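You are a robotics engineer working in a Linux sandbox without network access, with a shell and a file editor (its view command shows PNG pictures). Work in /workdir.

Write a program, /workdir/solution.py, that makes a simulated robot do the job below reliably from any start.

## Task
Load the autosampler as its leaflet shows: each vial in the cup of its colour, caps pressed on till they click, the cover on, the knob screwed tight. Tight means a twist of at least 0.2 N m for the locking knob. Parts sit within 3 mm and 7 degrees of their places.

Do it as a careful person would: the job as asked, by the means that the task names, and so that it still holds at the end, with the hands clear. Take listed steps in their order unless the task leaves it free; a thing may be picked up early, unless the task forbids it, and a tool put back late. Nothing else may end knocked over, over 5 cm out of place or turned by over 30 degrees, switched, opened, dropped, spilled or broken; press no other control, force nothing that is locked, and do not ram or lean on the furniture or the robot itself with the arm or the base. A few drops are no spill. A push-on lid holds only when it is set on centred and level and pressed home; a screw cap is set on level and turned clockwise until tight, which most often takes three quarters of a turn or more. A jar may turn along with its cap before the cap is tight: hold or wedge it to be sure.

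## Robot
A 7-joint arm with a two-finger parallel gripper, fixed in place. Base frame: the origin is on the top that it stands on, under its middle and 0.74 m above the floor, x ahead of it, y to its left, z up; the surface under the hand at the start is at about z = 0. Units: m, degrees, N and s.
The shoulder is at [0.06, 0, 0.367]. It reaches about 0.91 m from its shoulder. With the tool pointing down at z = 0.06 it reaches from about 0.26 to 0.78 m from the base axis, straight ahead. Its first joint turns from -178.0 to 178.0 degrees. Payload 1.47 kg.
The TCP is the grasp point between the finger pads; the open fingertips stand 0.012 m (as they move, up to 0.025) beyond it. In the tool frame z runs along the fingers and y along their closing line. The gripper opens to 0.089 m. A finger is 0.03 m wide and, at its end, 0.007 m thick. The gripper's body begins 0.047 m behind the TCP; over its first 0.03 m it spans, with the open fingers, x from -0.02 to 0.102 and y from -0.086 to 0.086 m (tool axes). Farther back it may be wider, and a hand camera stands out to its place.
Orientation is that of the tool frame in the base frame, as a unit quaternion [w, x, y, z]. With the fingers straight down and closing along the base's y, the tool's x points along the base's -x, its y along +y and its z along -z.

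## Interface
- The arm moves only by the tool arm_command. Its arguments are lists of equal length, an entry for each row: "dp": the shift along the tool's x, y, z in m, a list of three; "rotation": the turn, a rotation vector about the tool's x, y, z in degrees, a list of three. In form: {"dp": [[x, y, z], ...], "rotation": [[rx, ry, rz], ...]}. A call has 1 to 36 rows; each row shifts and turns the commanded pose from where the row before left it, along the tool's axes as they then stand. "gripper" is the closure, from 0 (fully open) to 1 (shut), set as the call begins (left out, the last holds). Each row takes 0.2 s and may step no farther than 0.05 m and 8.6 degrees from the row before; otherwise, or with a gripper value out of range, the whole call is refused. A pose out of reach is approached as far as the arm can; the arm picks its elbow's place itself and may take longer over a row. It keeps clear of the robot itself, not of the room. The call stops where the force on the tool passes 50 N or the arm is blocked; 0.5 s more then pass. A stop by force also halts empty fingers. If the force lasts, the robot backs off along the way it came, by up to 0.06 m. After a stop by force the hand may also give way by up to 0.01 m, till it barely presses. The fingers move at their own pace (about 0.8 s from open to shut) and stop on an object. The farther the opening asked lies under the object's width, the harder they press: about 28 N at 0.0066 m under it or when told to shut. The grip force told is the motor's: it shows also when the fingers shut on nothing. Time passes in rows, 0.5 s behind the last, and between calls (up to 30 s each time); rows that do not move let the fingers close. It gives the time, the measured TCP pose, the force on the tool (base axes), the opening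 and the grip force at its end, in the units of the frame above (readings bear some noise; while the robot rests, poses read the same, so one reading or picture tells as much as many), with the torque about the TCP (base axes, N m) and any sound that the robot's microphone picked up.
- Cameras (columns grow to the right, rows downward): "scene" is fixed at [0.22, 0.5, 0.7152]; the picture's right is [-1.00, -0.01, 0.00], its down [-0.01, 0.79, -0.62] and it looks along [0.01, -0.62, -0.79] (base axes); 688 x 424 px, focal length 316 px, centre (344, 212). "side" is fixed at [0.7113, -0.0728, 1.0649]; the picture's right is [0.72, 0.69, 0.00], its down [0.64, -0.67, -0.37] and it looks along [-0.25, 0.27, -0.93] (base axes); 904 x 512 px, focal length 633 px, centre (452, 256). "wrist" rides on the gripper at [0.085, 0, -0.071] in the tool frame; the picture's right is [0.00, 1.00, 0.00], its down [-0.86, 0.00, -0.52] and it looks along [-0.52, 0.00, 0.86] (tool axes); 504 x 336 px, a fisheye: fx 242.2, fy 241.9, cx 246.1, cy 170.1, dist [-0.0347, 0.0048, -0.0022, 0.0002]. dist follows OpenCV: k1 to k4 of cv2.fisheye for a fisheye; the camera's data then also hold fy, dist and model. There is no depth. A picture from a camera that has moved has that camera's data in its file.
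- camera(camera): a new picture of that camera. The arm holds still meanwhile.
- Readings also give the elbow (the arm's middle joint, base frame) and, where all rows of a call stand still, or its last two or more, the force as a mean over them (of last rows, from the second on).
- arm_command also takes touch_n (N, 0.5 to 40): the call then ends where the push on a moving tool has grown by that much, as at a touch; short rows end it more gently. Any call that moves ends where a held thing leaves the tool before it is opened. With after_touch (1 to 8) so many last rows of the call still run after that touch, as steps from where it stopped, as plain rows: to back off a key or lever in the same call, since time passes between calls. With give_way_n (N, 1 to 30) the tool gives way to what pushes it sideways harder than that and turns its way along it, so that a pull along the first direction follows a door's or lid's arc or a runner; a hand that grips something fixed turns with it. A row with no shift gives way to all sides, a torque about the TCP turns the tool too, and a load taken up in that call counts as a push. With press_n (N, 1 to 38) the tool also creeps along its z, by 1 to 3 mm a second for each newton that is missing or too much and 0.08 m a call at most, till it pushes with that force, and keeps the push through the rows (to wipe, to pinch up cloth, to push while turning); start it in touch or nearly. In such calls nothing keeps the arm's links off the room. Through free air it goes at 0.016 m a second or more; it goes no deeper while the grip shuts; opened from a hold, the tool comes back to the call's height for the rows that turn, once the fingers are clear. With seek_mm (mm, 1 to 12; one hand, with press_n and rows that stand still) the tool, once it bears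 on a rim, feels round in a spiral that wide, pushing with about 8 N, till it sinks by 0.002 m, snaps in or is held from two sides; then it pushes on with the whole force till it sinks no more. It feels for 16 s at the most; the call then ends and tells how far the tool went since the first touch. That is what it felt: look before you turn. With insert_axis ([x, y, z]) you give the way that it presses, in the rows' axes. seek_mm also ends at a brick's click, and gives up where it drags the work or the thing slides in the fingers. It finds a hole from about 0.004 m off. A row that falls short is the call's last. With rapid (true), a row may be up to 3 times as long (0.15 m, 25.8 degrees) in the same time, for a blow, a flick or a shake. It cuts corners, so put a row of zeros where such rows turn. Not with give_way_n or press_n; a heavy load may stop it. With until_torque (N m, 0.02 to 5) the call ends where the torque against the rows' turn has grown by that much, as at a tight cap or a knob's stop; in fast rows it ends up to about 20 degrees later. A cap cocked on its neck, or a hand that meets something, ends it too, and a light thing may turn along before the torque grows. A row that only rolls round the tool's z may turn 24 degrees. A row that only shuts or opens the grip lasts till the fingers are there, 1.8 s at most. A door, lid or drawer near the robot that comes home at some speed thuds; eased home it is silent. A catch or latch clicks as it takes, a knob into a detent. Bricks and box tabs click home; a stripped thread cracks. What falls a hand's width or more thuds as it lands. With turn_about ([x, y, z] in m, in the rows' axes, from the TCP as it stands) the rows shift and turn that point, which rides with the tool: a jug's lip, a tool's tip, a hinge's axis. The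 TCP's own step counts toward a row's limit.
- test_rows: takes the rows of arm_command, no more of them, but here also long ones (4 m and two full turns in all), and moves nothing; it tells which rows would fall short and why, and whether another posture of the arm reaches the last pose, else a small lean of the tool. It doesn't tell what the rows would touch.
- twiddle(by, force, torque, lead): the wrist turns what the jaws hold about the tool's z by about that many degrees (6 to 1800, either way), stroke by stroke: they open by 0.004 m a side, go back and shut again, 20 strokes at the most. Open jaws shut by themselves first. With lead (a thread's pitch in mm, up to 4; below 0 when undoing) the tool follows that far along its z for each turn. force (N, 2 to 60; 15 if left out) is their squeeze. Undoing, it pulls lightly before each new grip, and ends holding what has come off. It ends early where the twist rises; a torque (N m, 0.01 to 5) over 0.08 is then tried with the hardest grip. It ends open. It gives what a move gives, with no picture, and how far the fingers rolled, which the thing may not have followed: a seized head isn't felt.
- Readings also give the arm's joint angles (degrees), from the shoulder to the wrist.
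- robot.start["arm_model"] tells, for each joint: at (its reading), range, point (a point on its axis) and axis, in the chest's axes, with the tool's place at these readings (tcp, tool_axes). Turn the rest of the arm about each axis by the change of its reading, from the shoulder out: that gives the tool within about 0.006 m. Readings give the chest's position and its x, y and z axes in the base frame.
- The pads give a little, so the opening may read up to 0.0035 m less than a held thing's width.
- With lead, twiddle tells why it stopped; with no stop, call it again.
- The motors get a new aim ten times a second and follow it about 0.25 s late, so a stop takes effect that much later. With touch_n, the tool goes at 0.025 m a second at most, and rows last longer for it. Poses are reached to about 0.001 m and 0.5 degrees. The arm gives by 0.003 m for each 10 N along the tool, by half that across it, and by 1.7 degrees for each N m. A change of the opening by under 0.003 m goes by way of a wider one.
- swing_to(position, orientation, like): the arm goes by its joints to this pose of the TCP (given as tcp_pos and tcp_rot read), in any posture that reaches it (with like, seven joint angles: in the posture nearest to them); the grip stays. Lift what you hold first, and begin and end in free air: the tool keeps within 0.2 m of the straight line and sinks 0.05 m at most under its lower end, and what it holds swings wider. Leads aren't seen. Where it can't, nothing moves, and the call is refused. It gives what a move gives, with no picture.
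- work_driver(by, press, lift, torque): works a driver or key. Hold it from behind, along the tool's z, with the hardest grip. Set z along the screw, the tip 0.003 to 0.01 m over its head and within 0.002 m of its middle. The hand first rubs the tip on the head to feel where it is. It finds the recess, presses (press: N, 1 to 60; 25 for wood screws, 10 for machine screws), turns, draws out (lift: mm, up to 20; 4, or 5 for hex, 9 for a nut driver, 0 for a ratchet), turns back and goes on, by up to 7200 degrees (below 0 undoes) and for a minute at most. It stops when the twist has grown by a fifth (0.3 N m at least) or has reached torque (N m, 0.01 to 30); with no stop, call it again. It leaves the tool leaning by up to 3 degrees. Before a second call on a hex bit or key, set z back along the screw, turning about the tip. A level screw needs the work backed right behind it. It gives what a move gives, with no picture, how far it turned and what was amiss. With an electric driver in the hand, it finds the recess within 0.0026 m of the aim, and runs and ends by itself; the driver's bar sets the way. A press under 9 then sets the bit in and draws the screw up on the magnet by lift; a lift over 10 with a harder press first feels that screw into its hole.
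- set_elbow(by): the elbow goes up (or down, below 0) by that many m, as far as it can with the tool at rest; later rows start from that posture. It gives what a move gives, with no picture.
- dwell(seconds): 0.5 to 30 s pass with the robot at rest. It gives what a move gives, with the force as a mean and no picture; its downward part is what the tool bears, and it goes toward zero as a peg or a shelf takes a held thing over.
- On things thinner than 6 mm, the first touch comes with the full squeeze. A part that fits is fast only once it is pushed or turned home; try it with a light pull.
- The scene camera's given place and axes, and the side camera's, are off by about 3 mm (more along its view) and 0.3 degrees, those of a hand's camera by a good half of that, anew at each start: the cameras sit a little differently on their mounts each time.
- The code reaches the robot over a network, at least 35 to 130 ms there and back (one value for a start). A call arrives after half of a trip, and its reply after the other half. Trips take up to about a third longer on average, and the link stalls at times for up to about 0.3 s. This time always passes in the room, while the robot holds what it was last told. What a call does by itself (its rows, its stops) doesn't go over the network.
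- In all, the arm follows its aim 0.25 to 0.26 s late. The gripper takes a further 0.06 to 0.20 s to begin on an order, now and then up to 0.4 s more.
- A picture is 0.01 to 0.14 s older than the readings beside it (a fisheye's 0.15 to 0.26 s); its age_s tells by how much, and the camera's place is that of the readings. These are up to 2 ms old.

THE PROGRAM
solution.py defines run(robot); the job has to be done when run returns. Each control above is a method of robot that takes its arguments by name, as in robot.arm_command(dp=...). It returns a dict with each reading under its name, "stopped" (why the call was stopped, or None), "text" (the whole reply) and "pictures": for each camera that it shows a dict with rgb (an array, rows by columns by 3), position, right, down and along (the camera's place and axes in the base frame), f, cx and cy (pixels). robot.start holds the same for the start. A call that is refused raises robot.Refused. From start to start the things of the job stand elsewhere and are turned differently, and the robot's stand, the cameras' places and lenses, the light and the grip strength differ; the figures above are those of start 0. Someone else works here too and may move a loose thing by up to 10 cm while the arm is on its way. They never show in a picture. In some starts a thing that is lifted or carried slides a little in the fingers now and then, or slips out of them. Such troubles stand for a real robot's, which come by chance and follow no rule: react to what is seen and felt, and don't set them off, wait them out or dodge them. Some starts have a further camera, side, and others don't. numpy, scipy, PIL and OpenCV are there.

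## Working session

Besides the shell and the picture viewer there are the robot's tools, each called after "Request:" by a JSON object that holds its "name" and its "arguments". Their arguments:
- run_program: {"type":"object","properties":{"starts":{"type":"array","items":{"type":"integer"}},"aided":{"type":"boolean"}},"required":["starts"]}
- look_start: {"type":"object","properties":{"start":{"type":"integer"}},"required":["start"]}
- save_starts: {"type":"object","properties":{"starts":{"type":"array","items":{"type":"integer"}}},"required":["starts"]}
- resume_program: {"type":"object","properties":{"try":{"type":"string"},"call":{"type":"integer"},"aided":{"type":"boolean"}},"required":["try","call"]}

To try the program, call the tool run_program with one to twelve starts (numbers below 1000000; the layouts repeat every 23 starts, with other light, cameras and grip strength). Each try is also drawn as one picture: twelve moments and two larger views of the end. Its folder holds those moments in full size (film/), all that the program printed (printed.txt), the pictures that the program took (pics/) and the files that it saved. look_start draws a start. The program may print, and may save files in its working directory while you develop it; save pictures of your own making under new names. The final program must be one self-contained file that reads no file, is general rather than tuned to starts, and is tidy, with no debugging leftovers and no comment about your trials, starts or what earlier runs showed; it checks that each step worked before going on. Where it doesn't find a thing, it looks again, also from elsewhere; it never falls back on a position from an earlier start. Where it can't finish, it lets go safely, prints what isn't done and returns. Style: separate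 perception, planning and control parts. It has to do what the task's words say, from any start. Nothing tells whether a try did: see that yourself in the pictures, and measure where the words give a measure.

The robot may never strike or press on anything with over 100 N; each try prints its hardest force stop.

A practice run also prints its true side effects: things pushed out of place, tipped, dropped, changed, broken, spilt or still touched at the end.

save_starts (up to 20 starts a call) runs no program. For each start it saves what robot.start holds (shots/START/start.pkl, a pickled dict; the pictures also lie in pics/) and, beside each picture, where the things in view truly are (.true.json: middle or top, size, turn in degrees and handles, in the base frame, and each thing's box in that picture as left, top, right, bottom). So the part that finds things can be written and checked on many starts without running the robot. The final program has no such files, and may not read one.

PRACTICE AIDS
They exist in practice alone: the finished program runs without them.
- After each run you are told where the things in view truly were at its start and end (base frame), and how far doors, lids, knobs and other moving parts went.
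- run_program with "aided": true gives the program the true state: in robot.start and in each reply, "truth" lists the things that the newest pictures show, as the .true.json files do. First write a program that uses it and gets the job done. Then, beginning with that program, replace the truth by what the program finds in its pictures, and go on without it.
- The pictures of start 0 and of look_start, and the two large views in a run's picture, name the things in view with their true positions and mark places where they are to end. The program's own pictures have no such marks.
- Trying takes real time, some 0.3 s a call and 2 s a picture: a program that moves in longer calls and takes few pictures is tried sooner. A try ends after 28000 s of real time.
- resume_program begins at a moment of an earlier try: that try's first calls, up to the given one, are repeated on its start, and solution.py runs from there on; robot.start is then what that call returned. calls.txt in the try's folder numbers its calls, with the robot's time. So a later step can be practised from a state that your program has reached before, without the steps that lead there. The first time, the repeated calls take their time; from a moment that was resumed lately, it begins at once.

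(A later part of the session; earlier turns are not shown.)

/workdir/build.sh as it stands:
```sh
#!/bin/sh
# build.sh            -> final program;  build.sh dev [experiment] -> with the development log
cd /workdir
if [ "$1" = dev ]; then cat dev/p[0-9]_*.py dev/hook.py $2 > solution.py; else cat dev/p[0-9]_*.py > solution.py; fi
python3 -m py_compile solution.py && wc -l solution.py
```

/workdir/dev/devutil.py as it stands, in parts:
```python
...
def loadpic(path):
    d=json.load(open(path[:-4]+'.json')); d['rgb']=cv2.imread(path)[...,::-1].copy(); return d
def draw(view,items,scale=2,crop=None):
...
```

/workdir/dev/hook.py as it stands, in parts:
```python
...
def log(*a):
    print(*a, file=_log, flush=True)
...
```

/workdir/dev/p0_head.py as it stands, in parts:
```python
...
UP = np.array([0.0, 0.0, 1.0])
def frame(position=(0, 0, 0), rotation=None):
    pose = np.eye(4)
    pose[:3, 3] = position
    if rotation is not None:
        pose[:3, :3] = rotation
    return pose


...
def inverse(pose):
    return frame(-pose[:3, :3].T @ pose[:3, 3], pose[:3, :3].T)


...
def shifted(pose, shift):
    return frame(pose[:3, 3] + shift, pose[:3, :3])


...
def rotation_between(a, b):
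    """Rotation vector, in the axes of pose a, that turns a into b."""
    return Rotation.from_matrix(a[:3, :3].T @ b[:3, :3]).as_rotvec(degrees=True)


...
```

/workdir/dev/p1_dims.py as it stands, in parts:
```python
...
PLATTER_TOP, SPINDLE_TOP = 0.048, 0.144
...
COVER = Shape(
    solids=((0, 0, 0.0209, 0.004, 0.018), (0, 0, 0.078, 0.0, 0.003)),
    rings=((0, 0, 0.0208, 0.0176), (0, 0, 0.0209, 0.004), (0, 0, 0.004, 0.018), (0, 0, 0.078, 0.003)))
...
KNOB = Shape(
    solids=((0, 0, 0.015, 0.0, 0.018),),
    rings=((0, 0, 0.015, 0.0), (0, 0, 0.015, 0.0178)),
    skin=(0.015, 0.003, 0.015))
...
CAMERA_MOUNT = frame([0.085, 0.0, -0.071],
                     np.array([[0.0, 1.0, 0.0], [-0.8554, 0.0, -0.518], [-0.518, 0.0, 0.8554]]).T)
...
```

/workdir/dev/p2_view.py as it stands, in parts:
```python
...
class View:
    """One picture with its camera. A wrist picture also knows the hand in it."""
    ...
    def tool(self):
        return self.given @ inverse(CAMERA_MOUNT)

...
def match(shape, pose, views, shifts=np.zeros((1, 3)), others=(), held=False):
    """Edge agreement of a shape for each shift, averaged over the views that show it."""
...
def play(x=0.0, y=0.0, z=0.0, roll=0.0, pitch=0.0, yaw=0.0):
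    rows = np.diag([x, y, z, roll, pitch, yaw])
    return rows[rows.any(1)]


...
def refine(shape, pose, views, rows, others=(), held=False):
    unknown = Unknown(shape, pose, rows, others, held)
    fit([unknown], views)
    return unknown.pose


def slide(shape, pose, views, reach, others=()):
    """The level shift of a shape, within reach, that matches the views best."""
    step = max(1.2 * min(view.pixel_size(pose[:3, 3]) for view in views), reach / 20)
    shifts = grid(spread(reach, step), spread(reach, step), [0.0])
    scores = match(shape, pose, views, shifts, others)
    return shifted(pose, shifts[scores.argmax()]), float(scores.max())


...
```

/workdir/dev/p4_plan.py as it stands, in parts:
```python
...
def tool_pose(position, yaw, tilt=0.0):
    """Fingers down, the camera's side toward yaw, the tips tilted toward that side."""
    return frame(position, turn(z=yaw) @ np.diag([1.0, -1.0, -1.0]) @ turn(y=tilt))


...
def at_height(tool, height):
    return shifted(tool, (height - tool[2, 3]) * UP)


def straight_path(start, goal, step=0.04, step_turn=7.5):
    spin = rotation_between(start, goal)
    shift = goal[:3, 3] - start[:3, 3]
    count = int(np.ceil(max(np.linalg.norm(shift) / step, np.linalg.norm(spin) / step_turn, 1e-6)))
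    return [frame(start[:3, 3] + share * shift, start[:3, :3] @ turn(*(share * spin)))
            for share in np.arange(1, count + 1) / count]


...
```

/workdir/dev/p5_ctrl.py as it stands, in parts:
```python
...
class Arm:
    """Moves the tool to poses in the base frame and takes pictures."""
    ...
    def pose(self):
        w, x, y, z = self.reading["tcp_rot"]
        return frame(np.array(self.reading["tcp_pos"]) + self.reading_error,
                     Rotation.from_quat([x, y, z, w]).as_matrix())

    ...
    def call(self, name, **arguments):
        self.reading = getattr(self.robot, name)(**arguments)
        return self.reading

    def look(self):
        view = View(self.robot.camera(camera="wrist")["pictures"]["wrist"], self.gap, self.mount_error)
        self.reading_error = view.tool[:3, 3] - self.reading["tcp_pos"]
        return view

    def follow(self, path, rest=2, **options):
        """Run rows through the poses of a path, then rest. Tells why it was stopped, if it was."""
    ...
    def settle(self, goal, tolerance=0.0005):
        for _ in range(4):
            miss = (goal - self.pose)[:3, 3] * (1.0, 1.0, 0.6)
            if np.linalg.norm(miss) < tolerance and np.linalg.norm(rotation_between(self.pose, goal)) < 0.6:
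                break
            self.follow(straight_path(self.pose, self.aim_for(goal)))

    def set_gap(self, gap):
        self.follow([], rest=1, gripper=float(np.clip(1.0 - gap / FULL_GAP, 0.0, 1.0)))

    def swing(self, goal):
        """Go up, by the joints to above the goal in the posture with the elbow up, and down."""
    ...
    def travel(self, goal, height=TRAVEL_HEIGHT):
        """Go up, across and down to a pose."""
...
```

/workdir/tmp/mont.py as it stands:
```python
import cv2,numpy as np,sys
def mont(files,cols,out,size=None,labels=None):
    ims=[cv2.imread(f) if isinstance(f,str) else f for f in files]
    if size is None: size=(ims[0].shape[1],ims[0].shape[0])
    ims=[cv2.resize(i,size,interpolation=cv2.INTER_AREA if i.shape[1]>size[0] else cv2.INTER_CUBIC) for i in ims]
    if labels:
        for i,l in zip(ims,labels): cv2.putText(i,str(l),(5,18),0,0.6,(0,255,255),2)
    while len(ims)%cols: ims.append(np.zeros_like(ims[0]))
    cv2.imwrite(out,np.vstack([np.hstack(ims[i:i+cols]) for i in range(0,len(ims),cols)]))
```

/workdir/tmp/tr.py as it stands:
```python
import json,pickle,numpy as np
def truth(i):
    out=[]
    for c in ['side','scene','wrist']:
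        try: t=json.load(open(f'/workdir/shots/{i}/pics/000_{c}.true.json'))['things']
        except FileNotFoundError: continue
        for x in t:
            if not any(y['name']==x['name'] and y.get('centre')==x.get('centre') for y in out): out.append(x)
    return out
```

View /workdir/tmp/m1.png

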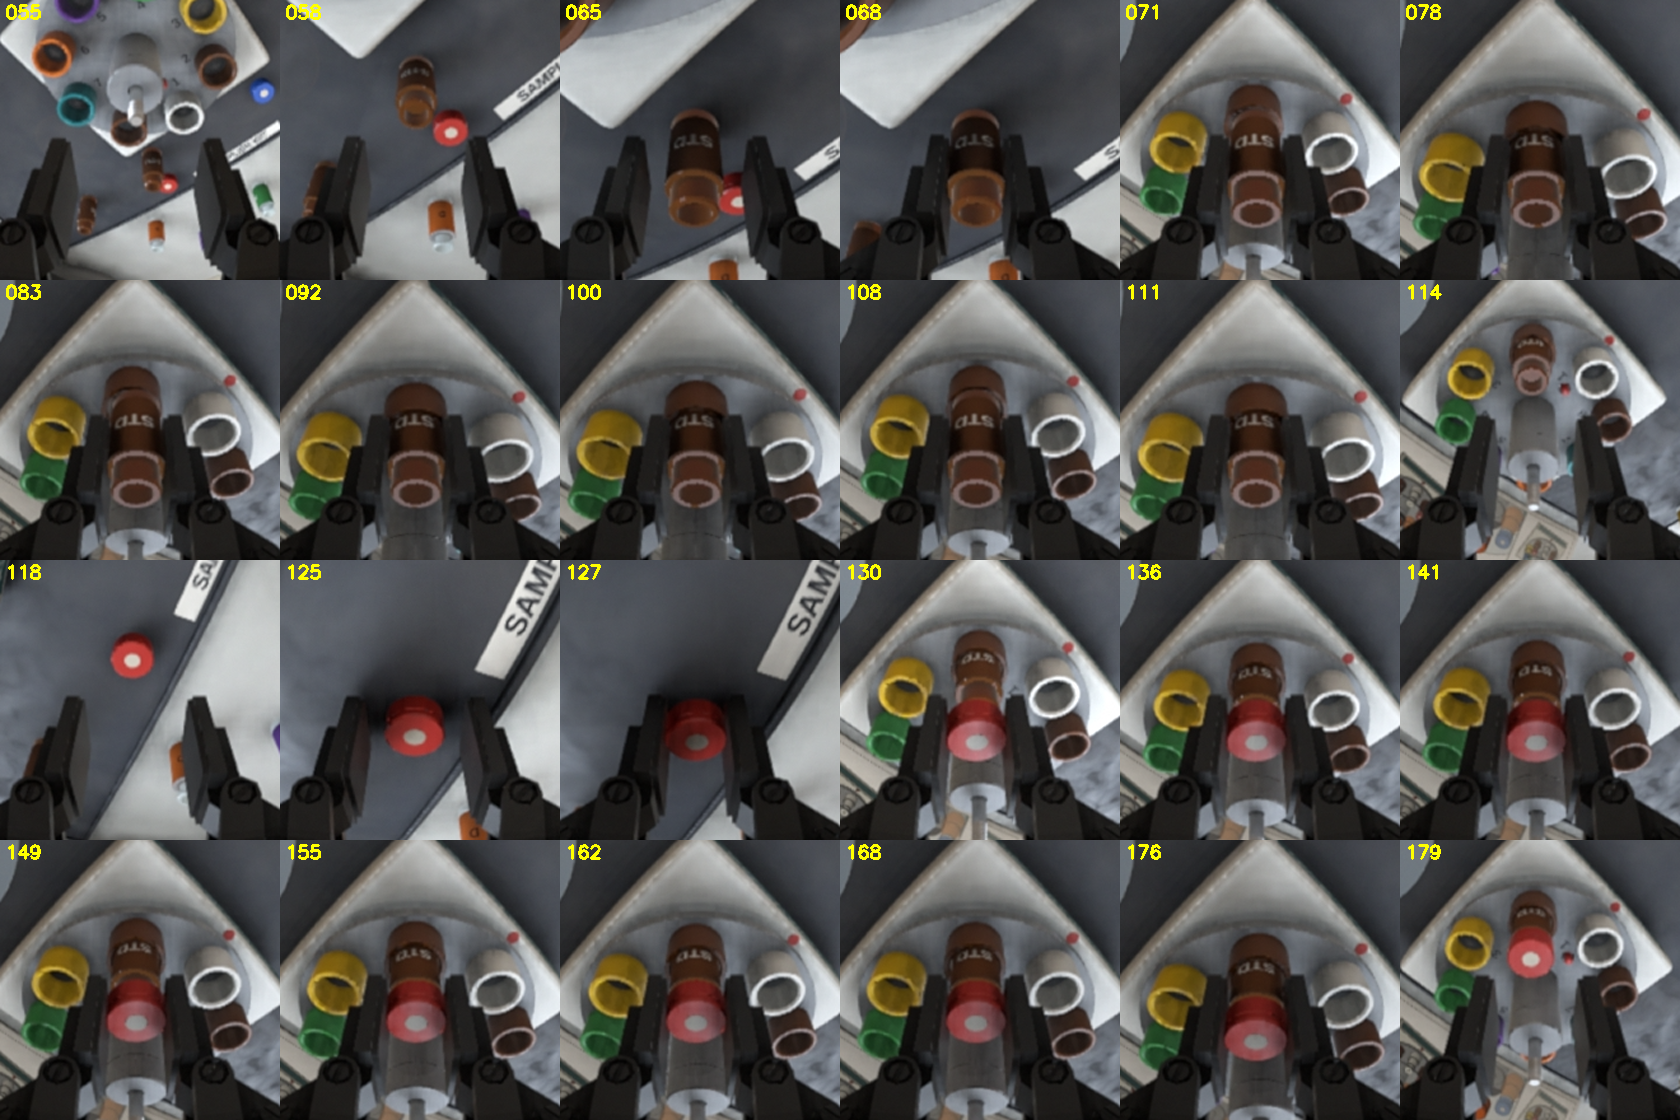

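```bash
cd /workdir; tail -3 runs/012_start0/calls.txt; cat > dev/e7.py <<'E'
def run(robot):
    arm = Arm(robot)
    arm.mount_error = frame(CAMERA_MOUNT[:3,:3].T @ np.array([0.0015, 0.0002, -0.001])); arm.look()
    S = frame([0.4507, 0.3253, 0])
    V = np.array([0.6457, 0.3503, 0.006])
    g = tool_pose(V + 0.031 * UP, 30)
    arm.set_gap(0.06)
    arm.travel(shifted(g, 0.06 * UP)); v = arm.look()
    P = refine(COVER, frame(V), [v], play(.002, .002)); log('cover', P[:3, 3]); g = tool_pose(P[:3, 3] + 0.031 * UP, 30)
    arm.follow(straight_path(arm.pose, g), touch_n=5); arm.settle(g)
    arm.set_gap(0.0); arm.look()
    held = inverse(arm.pose) @ frame(P[:3, 3]); log('held', held[:3, 3])
    top = tool_pose(S[:3, 3] + (SPINDLE_TOP + 0.005) * UP, 30); top = shifted(top, -top[:3, :3] @ held[:3, 3])
    arm.travel(top); arm.look()
    for off in (0.0015, -0.0015, 0):
        log('OFFSET', off)
        goal = shifted(top, top[:3, 0] * off); arm.settle(goal)
        arm.follow(straight_path(arm.pose, shifted(arm.pose, -0.04 * UP), step=0.002), touch_n=4); log('  miss', (arm.pose - top)[:3, 3] * 1e3); arm.look()
        if off != 0: arm.follow(straight_path(arm.pose, at_height(arm.pose, top[2, 3])))
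    arm.follow([], rest=3, press_n=10, seek_mm=4); log('  miss', (arm.pose - top)[:3, 3] * 1e3); arm.look()
    arm.set_gap(0.052)
    arm.follow(straight_path(arm.pose, at_height(arm.pose, 0.22))); arm.look()
    Cp = np.array([0.742, 0.167, 0.006])
    g = tool_pose(Cp + 0.028 * UP, 20)
    arm.set_gap(0.046)
    arm.travel(shifted(g, 0.06 * UP)); v = arm.look()
    P = refine(KNOB, slide(KNOB, frame(Cp), [v], 0.006)[0], [v], play(.002, .002)); log('knob', P[:3, 3]); g = tool_pose(P[:3, 3] + 0.029 * UP, 20)
    arm.follow(straight_path(arm.pose, g), touch_n=5); arm.settle(g)
    arm.set_gap(0.0); arm.look()
    held = inverse(arm.pose) @ frame(P[:3, 3]); log('held', held[:3, 3])
    top = tool_pose(S[:3, 3] + (SPINDLE_TOP + 0.005) * UP, 40 + 135); top = shifted(top, -top[:3, :3] @ held[:3, 3])
    arm.travel(top); arm.look(); arm.settle(top)
    arm.follow(straight_path(arm.pose, shifted(arm.pose, -0.02 * UP), step=0.002), touch_n=3); log('  miss', (arm.pose - top)[:3, 3] * 1e3); arm.look()
    for k in range(6):
        arm.call('arm_command', dp=[[0, 0, 0]] * 6, rotation=[[0, 0, 7.5]] * 6, press_n=5, until_torque=0.3); log('  miss', (arm.pose - top)[:3, 3] * 1e3)
    arm.look()
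E
sh build.sh dev dev/e7.py
```

```text
151 174.4 s arm_command
152 175.8 s arm_command
153 175.9 s camera
860 solution.py
```

Request:
{"name": "resume_program", "arguments": {"try": "runs/012_start0", "call": 153}}

```text
start 0: the program ran to its end; ended at 268 s after 55 calls; force stops 0; side effects: as knob is still touched; picture: runs/013_start0/film.png
truly, at the start (base frame, m): vial carousel middle [0.245, 0.35, 0.039], turned 0.0 degrees; blank vial middle [0.526, 0.092, 0.026], turned -23.0 degrees; standard vial middle [0.372, 0.205, 0.032], turned -40.0 degrees; autosampler vial middle [0.131, 0.327, 0.032], turned -22.0 degrees; autosampler vial middle [0.442, 0.055, 0.026], turned -131.0 degrees; autosampler vial middle [0.335, 0.024, 0.026], turned 71.0 degrees; autosampler vial middle [0.292, 0.094, 0.026], turned 136.0 degrees; autosampler vial middle [0.07, 0.334, 0.026], turned 125.0 degrees; standard vial middle [0.257, 0.193, 0.032], turned -118.0 degrees; carousel cover middle [0.645, 0.35, 0.015], turned 0.0 degrees; snap cap middle [0.633, 0.095, 0.006], turned 106.0 degrees; snap cap middle [0.36, 0.159, 0.012], turned -79.0 degrees; snap cap middle [0.513, 0.199, 0.012], turned 115.0 degrees; snap cap middle [0.585, 0.221, 0.012], turned -174.0 degrees; snap cap middle [0.673, 0.219, 0.012], turned 100.0 degrees; snap cap middle [0.558, 0.178, 0.012], turned -53.0 degrees
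truly, at the end (base frame, m): vial carousel middle [0.45, 0.325, 0.081], turned 2.0 degrees; blank vial middle [0.526, 0.092, 0.026], turned -23.0 degrees; standard vial middle [0.494, 0.284, 0.082], turned -132.0 degrees; autosampler vial middle [0.131, 0.327, 0.032], turned -22.0 degrees; autosampler vial middle [0.442, 0.055, 0.026], turned -131.0 degrees; autosampler vial middle [0.335, 0.024, 0.026], turned 71.0 degrees; autosampler vial middle [0.292, 0.094, 0.026], turned 136.0 degrees; autosampler vial middle [0.07, 0.334, 0.026], turned 125.0 degrees; standard vial middle [0.257, 0.193, 0.032], turned -118.0 degrees; carousel cover middle [0.45, 0.325, 0.123], turned 6.0 degrees; snap cap middle [0.633, 0.095, 0.006], turned 106.0 degrees; snap cap middle [0.494, 0.284, 0.106], turned -148.0 degrees; snap cap middle [0.513, 0.199, 0.012], turned 115.0 degrees; snap cap middle [0.585, 0.221, 0.012], turned -174.0 degrees; snap cap middle [0.673, 0.219, 0.012], turned 100.0 degrees; snap cap middle [0.558, 0.178, 0.012], turned -53.0 degrees
```

```bash
cd /workdir; cat > tmp/lg.sh <<'E'
#!/bin/sh
grep -v picture $1/log.txt | sed 's/the force on the tool changed by as much.*/TOUCH/; s/; the commanded pose is now the measured one//; s/arm_c //' | cut -c1-330
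E
chmod +x tmp/lg.sh; tmp/lg.sh runs/013_start0;  python3 - <<'E'
import sys,glob; sys.path.insert(0,'/workdir/tmp')
from mont import *
f=sorted(glob.glob('/workdir/runs/013_start0/pics/*wrist.png'))[-12:]
mont([cv2.imread(x)[40:310,90:410] for x in f],4,'/workdir/tmp/m1.png',size=(400,338),labels=[x.split('/')[-1][:-10] for x in f])
E
```

```text
  #2 177.2 n1 {'gripper': 0.326} -> [492.3 282.8 167.3] r-78 t0.0 F [-0.01, -0.07, 0.05] Tz 0.01 g60.2/0 q3=-11 
  #3 181.1 n17  -> [648.2 348.7  97.3] r-1 t0.0 F [0.08, 0.14, -0.55] Tz 0.02 g60.2/0 q3=1 
cover [0.6458 0.3497 0.006 ]
  #5 184.6 n4 {'touch_n': 5} -> [645.8 350.3  36.2] r-1 t0.0 F [0.23, -0.14, 0.26] Tz -0.03 g60.2/0 q3=1 
  #6 185.8 n3  -> [645.1 350.3  36.3] r-1 t0.0 F [0.07, 0.11, -0.41] Tz 0.03 g60.2/0 q3=1 
  #7 187.0 n3  -> [646.1 349.3  37.1] r-1 t0.0 F [0.1, -0.03, -0.18] Tz -0.02 g60.2/0 q3=1 
  #8 188.2 n1 {'gripper': 1.0} -> [645.9 349.7  37.2] r-1 t0.1 F [-0.08, -0.1, -0.18] Tz 0.02 g40.5/29 q3=1 
held [0.0001 0.0001 0.0316]
  #10 191.6 n14  -> [451.  325.2 181.4] r-10 t-0.2 F [-0.03, 0.46, -1.15] Tz 0.0 g40.5/28 q3=5 
OFFSET 0.0015
  #12 192.9 n3  -> [451.2 327.1 181.4] r-10 t-0.2 F [0.33, -0.21, -0.94] Tz 0.01 g40.5/28 q3=5 
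  #13 194.1 n3  -> [451.1 326.2 179.9] r-10 t-0.3 F [0.25, 0.2, -1.16] Tz 0.0 g40.5/28 q3=5 
  #14 195.3 n3  -> [452.3 326.8 181.2] r-10 t-0.3 F [-0.07, -0.15, -1.16] Tz -0.01 g40.5/28 q3=5 
  #15 196.4 n3  -> [451.1 326.9 181. ] r-10 t-0.2 F [0.12, -0.11, -0.78] Tz -0.01 g40.5/28 q3=5 
  #16 198.2 n23 {'touch_n': 4} -> [451.9 325.6 174.4] r-10 t-0.3 F [0.1, -0.6, -1.1] Tz 0.0 g40.5/28 q3=5 {'stopped in row 6': "TOUCH
  miss [ 1.3056  0.2936 -6.1517]
  #18 199.6 n3  -> [451.8 326.  179.8] r-10 t-0.3 F [-0.12, 0.09, -0.97] Tz 0.03 g40.5/28 q3=5 
OFFSET -0.0015
  #19 200.8 n3  -> [449.  324.4 181.1] r-10 t-0.3 F [-0.25, -0.32, -0.9] Tz -0.01 g40.5/28 q3=5 
  #20 202.6 n23 {'touch_n': 4} -> [450.2 325.3 173.3] r-10 t0.3 F [2.8, 1.6, -2.1] Tz 0.02 g40.5/28 q3=5 {'stopped in row 6': "TOUCH
  miss [-0.3877 -0.0537 -7.2304]
  #22 203.8 n3  -> [448.2 325.7 181.8] r-10 t-0.2 F [0.04, 0.18, -0.64] Tz -0.01 g40.5/28 q3=5 
OFFSET 0
  #23 205.0 n3  -> [450.7 324.9 180.6] r-10 t-0.2 F [0.21, -0.04, -1.04] Tz 0.02 g40.5/28 q3=5 
  #24 209.5 n23 {'touch_n': 4} -> [451.4 324.7 146. ] r-10 t-0.3 F [0.7, 0.3, 0.8] Tz 0.0 g40.5/28 q3=4 {'stopped in row 20': "TOUCH
  miss [  0.838   -0.5677 -34.5621]
  #26 226.8 n3 {'press_n': 10, 'seek_mm': 4} -> [450.6 325.9 145.2] r-11 t0.6 F [-0.34, 0.04, 6.94] Tz -0.02 g38.9/28 q3=4 {'the tool went since the first touch': [-0.0006, 0.001, -0.0002]}
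  miss [  0.0307   0.6322 -35.3298]
  #28 228.4 n1 {'gripper': 0.416} -> [451.1 325.7 145.1] r-11 t0.5 F [0.29, 0.12, 0.3] Tz -0.03 g52.6/0 q3=4 
  #29 229.8 n4  -> [440.4 329.7 216.6] r-11 t0.1 F [-0.27, -0.25, 0.27] Tz 0.04 g52.6/0 q3=6 
  #31 230.9 n1 {'gripper': 0.483} -> [440.1 330.1 216.4] r-11 t-0.2 F [-0.03, 0.23, 0.11] Tz 0.0 g46.3/0 q3=6 
  #32 234.8 n17  -> [743.4 169.7  91.7] r6 t-0.0 F [0.07, 0.1, -0.74] Tz -0.03 g46.3/0 q3=0 
knob [0.7348 0.167  0.006 ]
  #34 238.2 n4 {'touch_n': 5} -> [734.3 166.9  35.6] r6 t-0.0 F [-0.06, 0.08, 0.25] Tz -0.02 g46.3/0 q3=0 
  #35 239.4 n3  -> [735.8 167.   35.2] r6 t-0.0 F [0.01, 0.17, 0.2] Tz -0.02 g46.3/0 q3=0 
  #36 240.6 n3  -> [735.1 167.8  34.8] r6 t-0.0 F [-0.05, -0.05, -0.07] Tz 0.0 g46.3/0 q3=0 
  #37 241.8 n3  -> [734.8 165.9  34.6] r6 t-0.0 F [0.2, 0.06, -0.08] Tz 0.02 g46.3/0 q3=0 
  #38 243.0 n3  -> [735.  167.   34.6] r6 t-0.0 F [-0.2, 0.31, -0.14] Tz -0.01 g46.3/0 q3=0 
  #39 244.1 n1 {'gripper': 1.0} -> [734.8 167.1  35. ] r6 t0.1 F [0.01, 0.11, 0.07] Tz 0.04 g29.4/28 q3=0 
held [0.0001 0.     0.0288]
  #41 250.6 n29  -> [448.8 325.6 175.5] r135 t0.0 F [0.32, 0.74, -0.85] Tz -0.01 g29.4/28 q3=32 
  #43 251.9 n3  -> [451.3 325.  177.8] r135 t-0.1 F [-0.1, -0.01, -0.12] Tz 0.0 g29.4/28 q3=32 
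  #44 253.0 n3  -> [450.3 324.9 177.8] r135 t0.0 F [0.08, -0.01, -0.11] Tz -0.05 g29.4/28 q3=32 
  #45 254.2 n3  -> [451.2 325.8 178.7] r135 t0.0 F [-0.04, 0.01, -0.19] Tz -0.01 g29.4/28 q3=32 
  #46 255.4 n3  -> [451.2 325.8 178.7] r135 t0.0 F [0.14, -0.14, -0.04] Tz -0.01 g29.4/28 q3=32 
  #47 257.2 n12 {'touch_n': 3} -> [453.2 325.3 167.7] r135 t-0.1 F [1.6, -1.2, 0.8] Tz -0.01 g29.4/28 q3=31 {'stopped in row 6': "TOUCH
  miss [  2.4753   0.0109 -10.1454]
  #49 259.1 n6 {'press_n': 5, 'until_torque': 0.3} -> [452.2 323.6 167.2] r90 t-0.2 F [-1.8, -6.1, 5.8] Tz 0.03 g29.4/28 q3=23 
  miss [  1.4075  -1.661  -10.5775]
  #50 260.9 n6 {'press_n': 5, 'until_torque': 0.3} -> [450.7 323.3 167.5] r45 t-0.4 F [-4.1, -8.1, 5.1] Tz 0.01 g29.4/28 q3=16 
  miss [ -0.0925  -1.961  -10.2775]
  #51 262.7 n6 {'press_n': 5, 'until_torque': 0.3} -> [448.9 324.  167. ] r0 t-0.7 F [-7.8, -7.4, 5.6] Tz 0.01 g29.4/28 q3=9 
  miss [ -1.8925  -1.261  -10.7775]
  #52 264.4 n6 {'press_n': 5, 'until_torque': 0.3} -> [448.5 325.7 167.1] r-45 t-0.4 F [-5.1, -4.0, 3.0] Tz 0.03 g29.4/28 q3=2 
  miss [ -2.2925   0.439  -10.6775]
  #53 266.2 n6 {'press_n': 5, 'until_torque': 0.3} -> [449.3 327.4 166.8] r-90 t-0.2 F [-5.1, -1.2, 3.2] Tz 0.03 g29.4/28 q3=-4 
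  miss [ -1.4925   2.139  -10.9775]
  #54 268.0 n6 {'press_n': 5, 'until_torque': 0.3} -> [450.9 327.6 166.6] r-135 t0.0 F [-2.3, -1.3, 4.9] Tz -0.01 g29.4/28 q3=-11 
  miss [  0.1075   2.339  -11.1775]
```

View /workdir/tmp/m1.png

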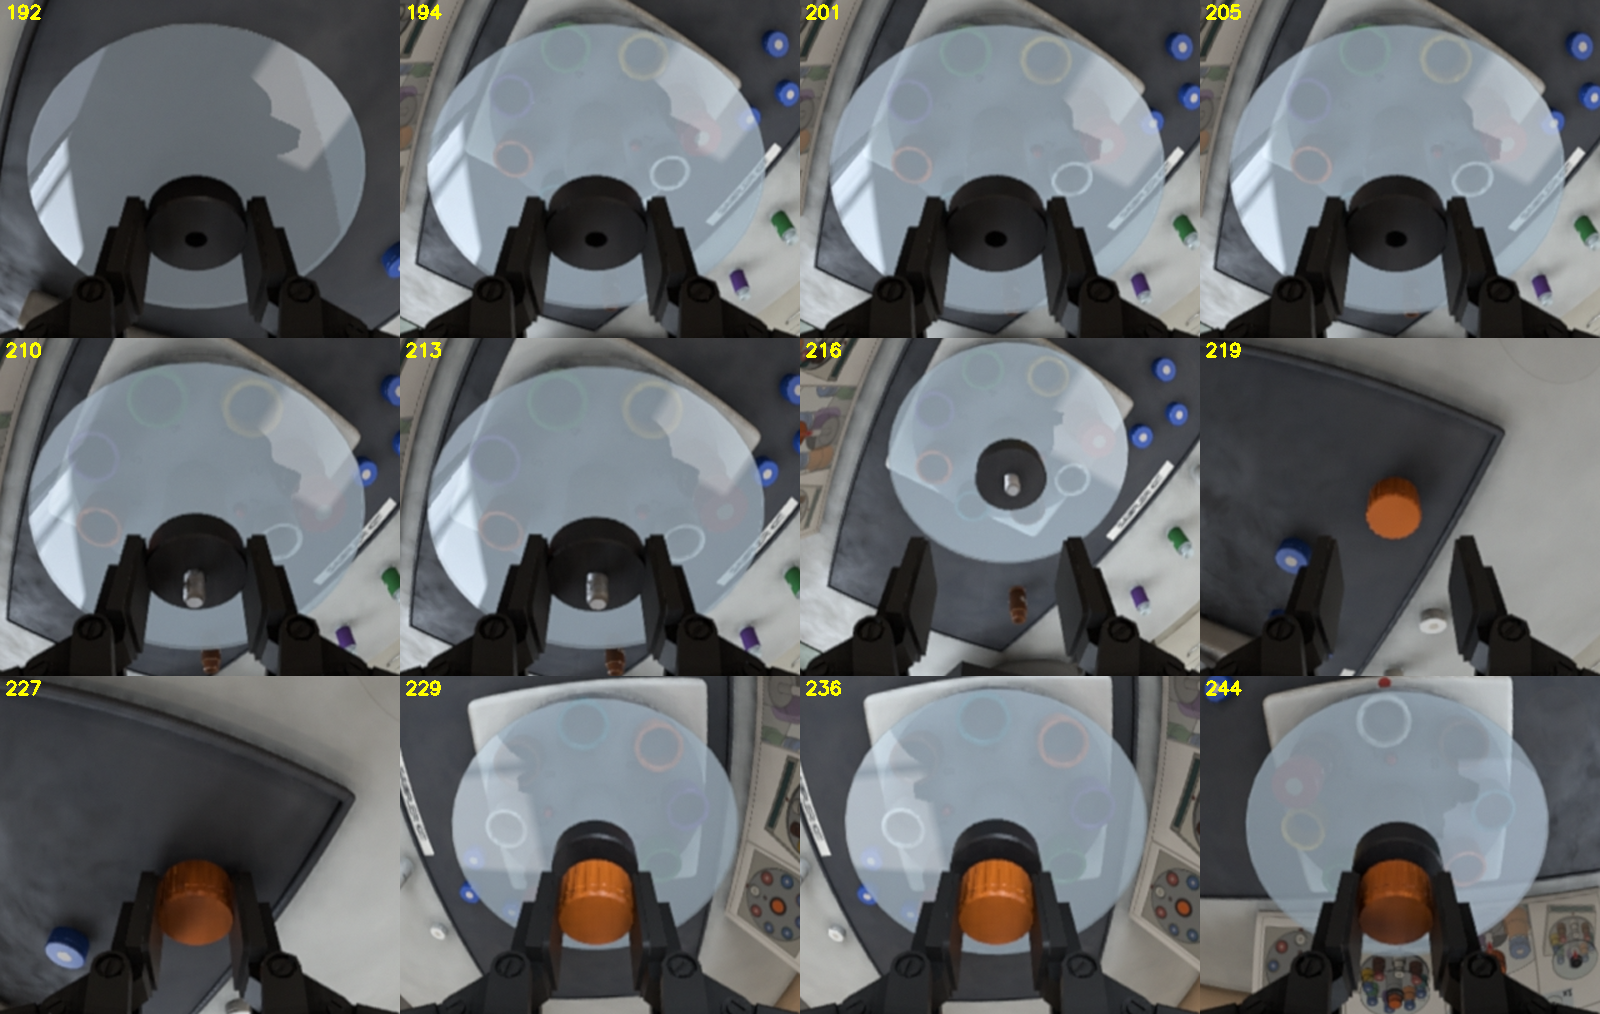

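```bash
cd /workdir; cat dev/e3.py; head -c 3000 runs/007_start0/printed.txt; cat dev/e2.py | head -30
```

```text
def run(robot):
    a=Arm(robot)
    a.swing([0.4,0.1,0.3],down(180))
    # hand held level in front of the scene camera
    c=robot.start['pictures']['scene']
    a.swing([0.25,0.25,0.40],down(180)); a.go(a.p,still=2); a.pic('scene'); a.pic('wrist')
    a.swing([0.25,0.25,0.40],down(270)); a.go(a.p,still=2); a.pic('scene'); a.pic('wrist')
    a.grip(0.66,3); a.pic('scene'); a.pic('wrist')
ik [ 16. -21.   0. 142.   0.  59.  16.] 7.026499579093921e-06
swing 3.0 [0.4003 0.1004 0.3003] err mm [0.3 0.4 0.3] deg [0. 0. 0.] F [0.4, 0.6, 0.0] T [-0.02, -0.01, 0.03] gap 0.0888 0.0 [ 16 -21   0 142   0  58  16]  
ik [ 53. -32.   0. 135.   0.  78.  53.] 6.1819671425797685e-06
swing 4.5 [0.2492 0.2498 0.3997] err mm [-0.8 -0.2 -0.3] deg [-0.   -0.34 -0.11] F [-0.1, 0.0, -0.4] T [0.01, -0.01, -0.01] gap 0.0888 0.0 [ 51 -33   2 135   1  78  52]  
go 5.7 [0.2503 0.2501 0.4   ] err mm [1.1 0.3 0.3] deg [ 0.    0.34 -0.  ] F [0.6, 0.3, -0.5] T [0.0, -0.01, -0.02] gap 0.0888 0.0 [ 51 -32   2 134   1  78  52]  {'mean force': [-0.26, -0.05, -0.11]}
ik [ 53. -32.   0. 135.   0.  78. -37.] 6.172954135168754e-06
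swing 8.4 [0.2502 0.2502 0.3996] err mm [ 0.2  0.2 -0.4] deg [0. 0. 0.] F [0.1, 0.0, -0.1] T [-0.01, -0.02, 0.02] gap 0.0888 0.1 [ 53 -32   0 135   0  78 -37]  
go 9.6 [0.2502 0.2502 0.3996] err mm [0. 0. 0.] deg [0. 0. 0.] F [-0.8, 0.6, 0.0] T [-0.02, -0.02, 0.0] gap 0.0888 0.1 [ 53 -32   0 135   0  78 -37]  {'mean force': [0.16, -0.31, 0.21]}
grip 0.66 11.8 [0.2502 0.2501 0.3995]  F [0.9, -0.5, 0.1] T [0.01, -0.04, 0.02] gap 0.0302 0.2 [ 53 -32   0 135   0  78 -37]  {'mean force': [-0.02, -0.04, 0.15]}
def run(robot):
    a=Arm(robot)
    a.swing([0.5,0.0,0.25],down(180))
    a.up(robot.dwell(seconds=1)); 
    P=np.array([0.5,0,0.25]); R=down(180)
    def say(t): print(t,'e',np.round((a.p-P)*1e3,1),np.round(np.degrees(Rot.from_matrix(a.R@R.T).as_rotvec()),1),a.last['joint angles'],a.last['clock'])
    def mv(d,n=1,still=0,t='',**k):
        nonlocal P
        d=np.array(d,float); P=P+d
        a.up(robot.arm_command(dp=[(R.T@d/n).tolist()]*n+[[0,0,0]]*still,rotation=[[0,0,0]]*(n+still),**k)); say('mv %s n%d s%d %s'%(d*1e3,n,still,k or ''))
    say('start')
    for i in range(2): mv([0,0,0])
    mv([0,0,-0.12],3); mv([0,0,0]); mv([0,0,0]); a.up(robot.dwell(seconds=1)); say('dwell')
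    for i in range(4): mv([0,0,-0.01],1,2)
    for i in range(4): mv([0,0,-0.002],1,2)
    for i in range(5): mv([0.0005,0,0],1,2)
    for i in range(5): mv([0,0.0002,0],1,2)
    for i in range(3): mv([0,0,0.01],5,2)
    for i in range(3): mv([0,0,-0.01],5,2,touch_n=3)
    for i in range(3): mv([0,0,0.01],1,2,touch_n=3)
    for i in range(2):
        mv([0.1,0,0],3,2); mv([-0.1,0,0],3,2)
    for i in range(2):
        mv([0,-0.1,0],3,2); mv([0,0.1,0],3,2)
```

```bash
cd /workdir; cat > dev/e8.py <<'E'
def run(robot):
    arm = Arm(robot)
    g = tool_pose([0.5, 0.0, 0.25], 0)
    arm.swing(g)
    out = open('steps.jsonl', 'w')
    def mv(tag, d, n=1, still=2, **k):
        p0 = np.array(arm.reading['tcp_pos']); R = arm.pose[:3, :3]
        r = arm.call('arm_command', dp=[(R.T @ np.array(d) / n).tolist()] * n + [[0, 0, 0]] * still, rotation=[[0, 0, 0]] * (n + still), **k)
        out.write(_json.dumps(dict(tag=tag, d=list(d), p0=p0.tolist(), p=r['tcp_pos'], q=r['tcp_rot'])) + '\n'); out.flush()
    for i in range(20): mv('x0.2', (0.0002, 0, 0))
    for i in range(16): mv('y0.5', (0, 0.0005, 0))
    for i in range(24): mv('z10n1', (0, 0, 0.01 * (-1) ** i))
    for i in range(24): mv('z10n10', (0, 0, 0.01 * (-1) ** i), n=10)
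    for i in range(24): mv('z10touch', (0, 0, 0.01 * (-1) ** i), n=2, touch_n=4)
    for i in range(24): mv('z80n2', (0, 0, 0.08 * (-1) ** i), n=2)
    for i in range(24): mv('z80n16', (0, 0, 0.08 * (-1) ** i), n=16)
    for i in range(24): mv('z80n2s0', (0, 0, 0.08 * (-1) ** i), n=2, still=0)
E
sh build.sh dev dev/e8.py
```

```text
841 solution.py
```

Request:
{"name": "run_program", "arguments": {"starts": [0]}}

```text
start 0: the program ran to its end; ended at 338 s after 183 calls; force stops 0; side effects: none; picture: runs/014_start0/film.png
truly, at the start (base frame, m): vial carousel middle [0.245, 0.35, 0.039], turned 0.0 degrees; blank vial middle [0.526, 0.092, 0.026], turned -23.0 degrees; standard vial middle [0.372, 0.205, 0.032], turned -40.0 degrees; autosampler vial middle [0.131, 0.327, 0.032], turned -22.0 degrees; autosampler vial middle [0.442, 0.055, 0.026], turned -131.0 degrees; autosampler vial middle [0.335, 0.024, 0.026], turned 71.0 degrees; autosampler vial middle [0.292, 0.094, 0.026], turned 136.0 degrees; autosampler vial middle [0.07, 0.334, 0.026], turned 125.0 degrees; standard vial middle [0.257, 0.193, 0.032], turned -118.0 degrees; carousel cover middle [0.645, 0.35, 0.015], turned 0.0 degrees; snap cap middle [0.633, 0.095, 0.006], turned 106.0 degrees; snap cap middle [0.36, 0.159, 0.012], turned -79.0 degrees; snap cap middle [0.513, 0.199, 0.012], turned 115.0 degrees; snap cap middle [0.585, 0.221, 0.012], turned -174.0 degrees; snap cap middle [0.673, 0.219, 0.012], turned 100.0 degrees; snap cap middle [0.558, 0.178, 0.012], turned -53.0 degrees
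truly, at the end (base frame, m): vial carousel middle [0.245, 0.35, 0.039], turned 0.0 degrees; blank vial middle [0.526, 0.092, 0.026], turned -23.0 degrees; standard vial middle [0.372, 0.205, 0.032], turned -40.0 degrees; autosampler vial middle [0.131, 0.327, 0.032], turned -22.0 degrees; autosampler vial middle [0.442, 0.055, 0.026], turned -131.0 degrees; autosampler vial middle [0.335, 0.024, 0.026], turned 71.0 degrees; autosampler vial middle [0.292, 0.094, 0.026], turned 136.0 degrees; autosampler vial middle [0.07, 0.334, 0.026], turned 125.0 degrees; standard vial middle [0.257, 0.193, 0.032], turned -118.0 degrees; carousel cover middle [0.645, 0.35, 0.015], turned 0.0 degrees; snap cap middle [0.633, 0.095, 0.006], turned 106.0 degrees; snap cap middle [0.36, 0.159, 0.012], turned -79.0 degrees; snap cap middle [0.513, 0.199, 0.012], turned 115.0 degrees; snap cap middle [0.585, 0.221, 0.012], turned -174.0 degrees; snap cap middle [0.673, 0.219, 0.012], turned 100.0 degrees; snap cap middle [0.558, 0.178, 0.012], turned -53.0 degrees
```

```bash
cd /workdir; python3 - <<'E'
import json,numpy as np
np.set_printoptions(precision=2,suppress=True,linewidth=200)
L=[json.loads(l) for l in open('runs/014_start0/steps.jsonl')]
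for tag in dict.fromkeys(l['tag'] for l in L):
    S=[l for l in L if l['tag']==tag]
    inc=np.array([np.array(l['p'])-l['p0']-l['d'] for l in S])*1e3
    cum=np.cumsum(inc,0)
    print(tag,'inc sd',inc.std(0),'mean',inc.mean(0),'lag1',[round(np.corrcoef(inc[1:,k],inc[:-1,k])[0,1],2) for k in range(3)],'q sd',np.std([l['q'] for l in S],0)*114)
    for k in range(3 if tag[0]!='z' else 2): print('   ',np.round(cum[:,k],1))
E
```

```text
x0.2 inc sd [0.5  0.51 0.28] mean [-0.05 -0.    0.05] lag1 [np.float64(-0.32), np.float64(0.03), np.float64(-0.2)] q sd [0. 0. 0. 0.]
    [-0.2 -0.4 -0.6 -0.8 -1.  -2.3 -1.5 -1.5 -1.9 -1.1 -1.1 -1.3 -1.5 -1.9 -1.  -1.2 -1.4 -1.6 -0.9 -1.1]
    [ 0.   0.   0.1  0.   0.  -0.8 -1.2 -0.9  0.2  0.  -1.1 -1.1 -1.1  0.2 -0.1 -0.1 -0.1 -0.1 -0.1 -0.1]
    [ 0.1  0.1  0.1  0.1  0.1  0.1 -0.1  1.1  1.1  1.2  1.   1.   1.   1.1  1.   1.   1.   1.   0.9  0.9]
y0.5 inc sd [0.16 0.51 0.45] mean [ 0.    0.01 -0.02] lag1 [np.float64(-0.07), np.float64(-0.48), np.float64(-0.71)] q sd [0. 0. 0. 0.]
    [0.  0.2 0.1 0.1 0.  0.1 0.1 0.1 0.  0.  0.  0.  0.4 0.4 0.  0. ]
    [ 0.5  0.2  0.7  0.1  0.6  1.1  0.6  0.1  0.7  0.2 -0.3  0.   0.6  0.1  0.7  0.2]
    [-1.3 -0.1 -0.1 -0.1 -0.3 -0.2 -0.1 -0.1 -0.3 -0.3 -0.3 -0.3 -0.3 -0.3 -0.4 -0.3]
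z10n1 inc sd [0.73 0.77 0.94] mean [-0.01 -0.   -0.02] lag1 [np.float64(-0.25), np.float64(-0.34), np.float64(-0.59)] q sd [0. 0. 0. 0.]
    [ 0.7 -0.2  1.2  0.8  0.1  0.  -0.7  0.1 -0.3  0.7  1.1  0.4  1.6  2.   1.3  0.6 -0.2 -0.5 -1.2  0.   0.1  0.5 -0.1 -0.3]
    [ 0.9 -0.7 -0.5 -0.5 -0.5  0.7 -0.1  1.   0.1  0.1  0.2  0.   0.5  1.6  0.5  0.5  0.3  0.6  0.8  0.6 -0.1 -1.4 -1.3 -0.1]
z10n10 inc sd [0.71 0.94 0.61] mean [ 0.01 -0.03 -0.01] lag1 [np.float64(-0.52), np.float64(-0.64), np.float64(-0.24)] q sd [0. 0. 0. 0.]
    [ 0.   1.4  1.   0.8  1.3  0.4  0.7  0.6  0.5 -0.2  0.7  0.2  1.2  0.5  1.2 -0.2  0.1  0.7  0.1 -0.2  1.2  0.7  0.3  0.3]
    [-0.3 -0.1 -1.4 -0.4 -0.3 -0.5 -0.2 -0.6  0.6  0.2  0.1 -0.1 -0.1 -1.4  0.2  0.2  1.2 -1.1  0.4  0.1  0.1 -0.1  0.9 -0.7]
z10touch inc sd [0.74 0.7  0.55] mean [ 0.01 -0.02  0.04] lag1 [np.float64(-0.3), np.float64(-0.36), np.float64(-0.1)] q sd [0. 0. 0. 0.]
    [-0.4  0.2  0.5 -0.1  0.2 -0.1  0.   1.1  0.1 -1.1  1.   0.9  1.3  1.   0.4  1.   1.2  1.6  0.7  0.1  0.6  0.1 -0.5  0.3]
    [ 0.   0.4  0.1  1.4  0.4  0.5  0.5  0.3  0.3  1.   0.9 -0.4  0.9  0.7 -0.5 -0.5  0.7  0.4  0.5  0.6  0.6  0.5 -0.8 -0.5]
z80n2 inc sd [1.88 1.79 2.18] mean [ 0.02 -0.    0.08] lag1 [np.float64(-0.07), np.float64(-0.08), np.float64(-0.39)] q sd [0.   0.   0.   0.05]
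    [-0.8  0.   3.3  1.7  1.  -1.   0.3 -0.9  0.7  0.9  0.9  0.3 -1.5 -4.1 -3.4 -2.5 -2.9 -5.6 -6.4 -4.5 -1.3 -4.7 -3.   0.4]
    [ 1.5  3.4  2.6  0.3  1.2  1.   3.   5.2  2.   1.9  0.2 -2.4 -0.7 -0.5  1.5  0.3 -0.7  1.4  0.3  0.8  1.4  4.5  2.4 -0.1]
z80n16 inc sd [0.79 0.79 1.28] mean [-0.08  0.02 -0.05] lag1 [np.float64(-0.49), np.float64(-0.52), np.float64(-0.81)] q sd [0. 0. 0. 0.]
    [-1.7 -1.1 -1.7 -1.6 -1.2 -1.  -1.5 -2.1 -1.7 -2.5 -1.9 -1.7 -2.9 -1.  -1.3 -2.3 -1.2 -1.6 -1.5 -2.5 -2.3 -1.7 -1.2 -1.9]
    [ 1.2  1.1  1.6  1.1  1.6  0.3  0.7  0.3  0.5  0.9 -0.1  0.3  2.1  1.4  0.6  1.8  0.9  1.4  1.1  1.   1.6  0.8  1.5  0.5]
z80n2s0 inc sd [2.11 2.11 1.72] mean [-0.26  0.03 -0.09] lag1 [np.float64(-0.01), np.float64(-0.35), np.float64(-0.46)] q sd [0.02 0.   0.05 0.13]
    [-3.2 -4.4 -3.8 -1.2  0.   2.1 -0.6 -4.6 -5.1 -4.7  0.7 -1.3 -0.5 -0.9 -1.6 -1.6 -3.2 -4.4 -3.3 -2.2 -3.7 -2.3 -6.2 -6.3]
    [ 2.5  1.1  2.4 -0.6 -1.5 -2.2 -1.1 -0.4  3.3  0.4 -0.9  1.7  3.2  1.7  3.  -0.2  3.1  1.5 -0.6  0.9  3.7  0.8 -0.   0.8]
```

```bash
cd /workdir; cat > tmp/c2.py <<'E'
exec(open('/workdir/dev/devutil.py').read())
M=frame(CAMERA_MOUNT[:3,:3].T @ np.array([0.0015, 0.0002, -0.001]))
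def L(r,n,gap): return View(loadpic(f'runs/{r}/pics/{n:03d}_wrist.png'),gap,M)
v=L('013_start0',219,0.046)
P0=refine(KNOB, slide(KNOB, frame([0.742,0.167,0.006]), [v], 0.006)[0], [v], play(.002, .002)); print(P0[:3,3],match(KNOB,P0,[v]))
P1=refine(KNOB, slide(KNOB, frame([0.737,0.167,0.006]), [v], 0.006)[0], [v], play(.002, .002)); print(P1[:3,3],match(KNOB,P1,[v]))
ims=[draw(v,[(KNOB,P0)],6,(P0[:3,3],220)),draw(v,[(KNOB,P1)],6,(P0[:3,3],220))]
for n in (227,229,236,244):
    w=L('013_start0',n,0.0294); H=w.tool@frame([0,0,0.0288],np.diag([1,-1,-1.]))
    H2=refine(KNOB,H,[w],play(.003,.001,.002,pitch=4),held=True); print(n,(inverse(w.tool)@H2)[:3,3]*1e3,rotation_between(H,H2),match(KNOB,H,[w],held=True),match(KNOB,H2,[w],held=True))
    ims.append(draw(w,[(KNOB,H2,True)],4,(H[:3,3]+0.01*UP,220)))
mont(ims,3,'tmp/m1.png')
E
python3 tmp/c2.py
```

```text
[0.7348 0.167  0.006 ] [0.8973]
[0.7348 0.167  0.006 ] [0.8966]
227 [ 2.8253  0.2394 25.3781] [ 0.     -0.1768  0.    ] [0.6338] [0.6869]
229 [ 2.6194  0.3492 25.738 ] [ 0.     -0.4505 -0.    ] [0.7693] [0.76]
236 [ 2.6955  0.3545 25.7641] [-0.     -0.6802  0.    ] [0.7793] [0.768]
244 [ 2.9303  0.3264 25.3678] [ 0.     -0.3098 -0.    ] [0.6351] [0.6258]
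```

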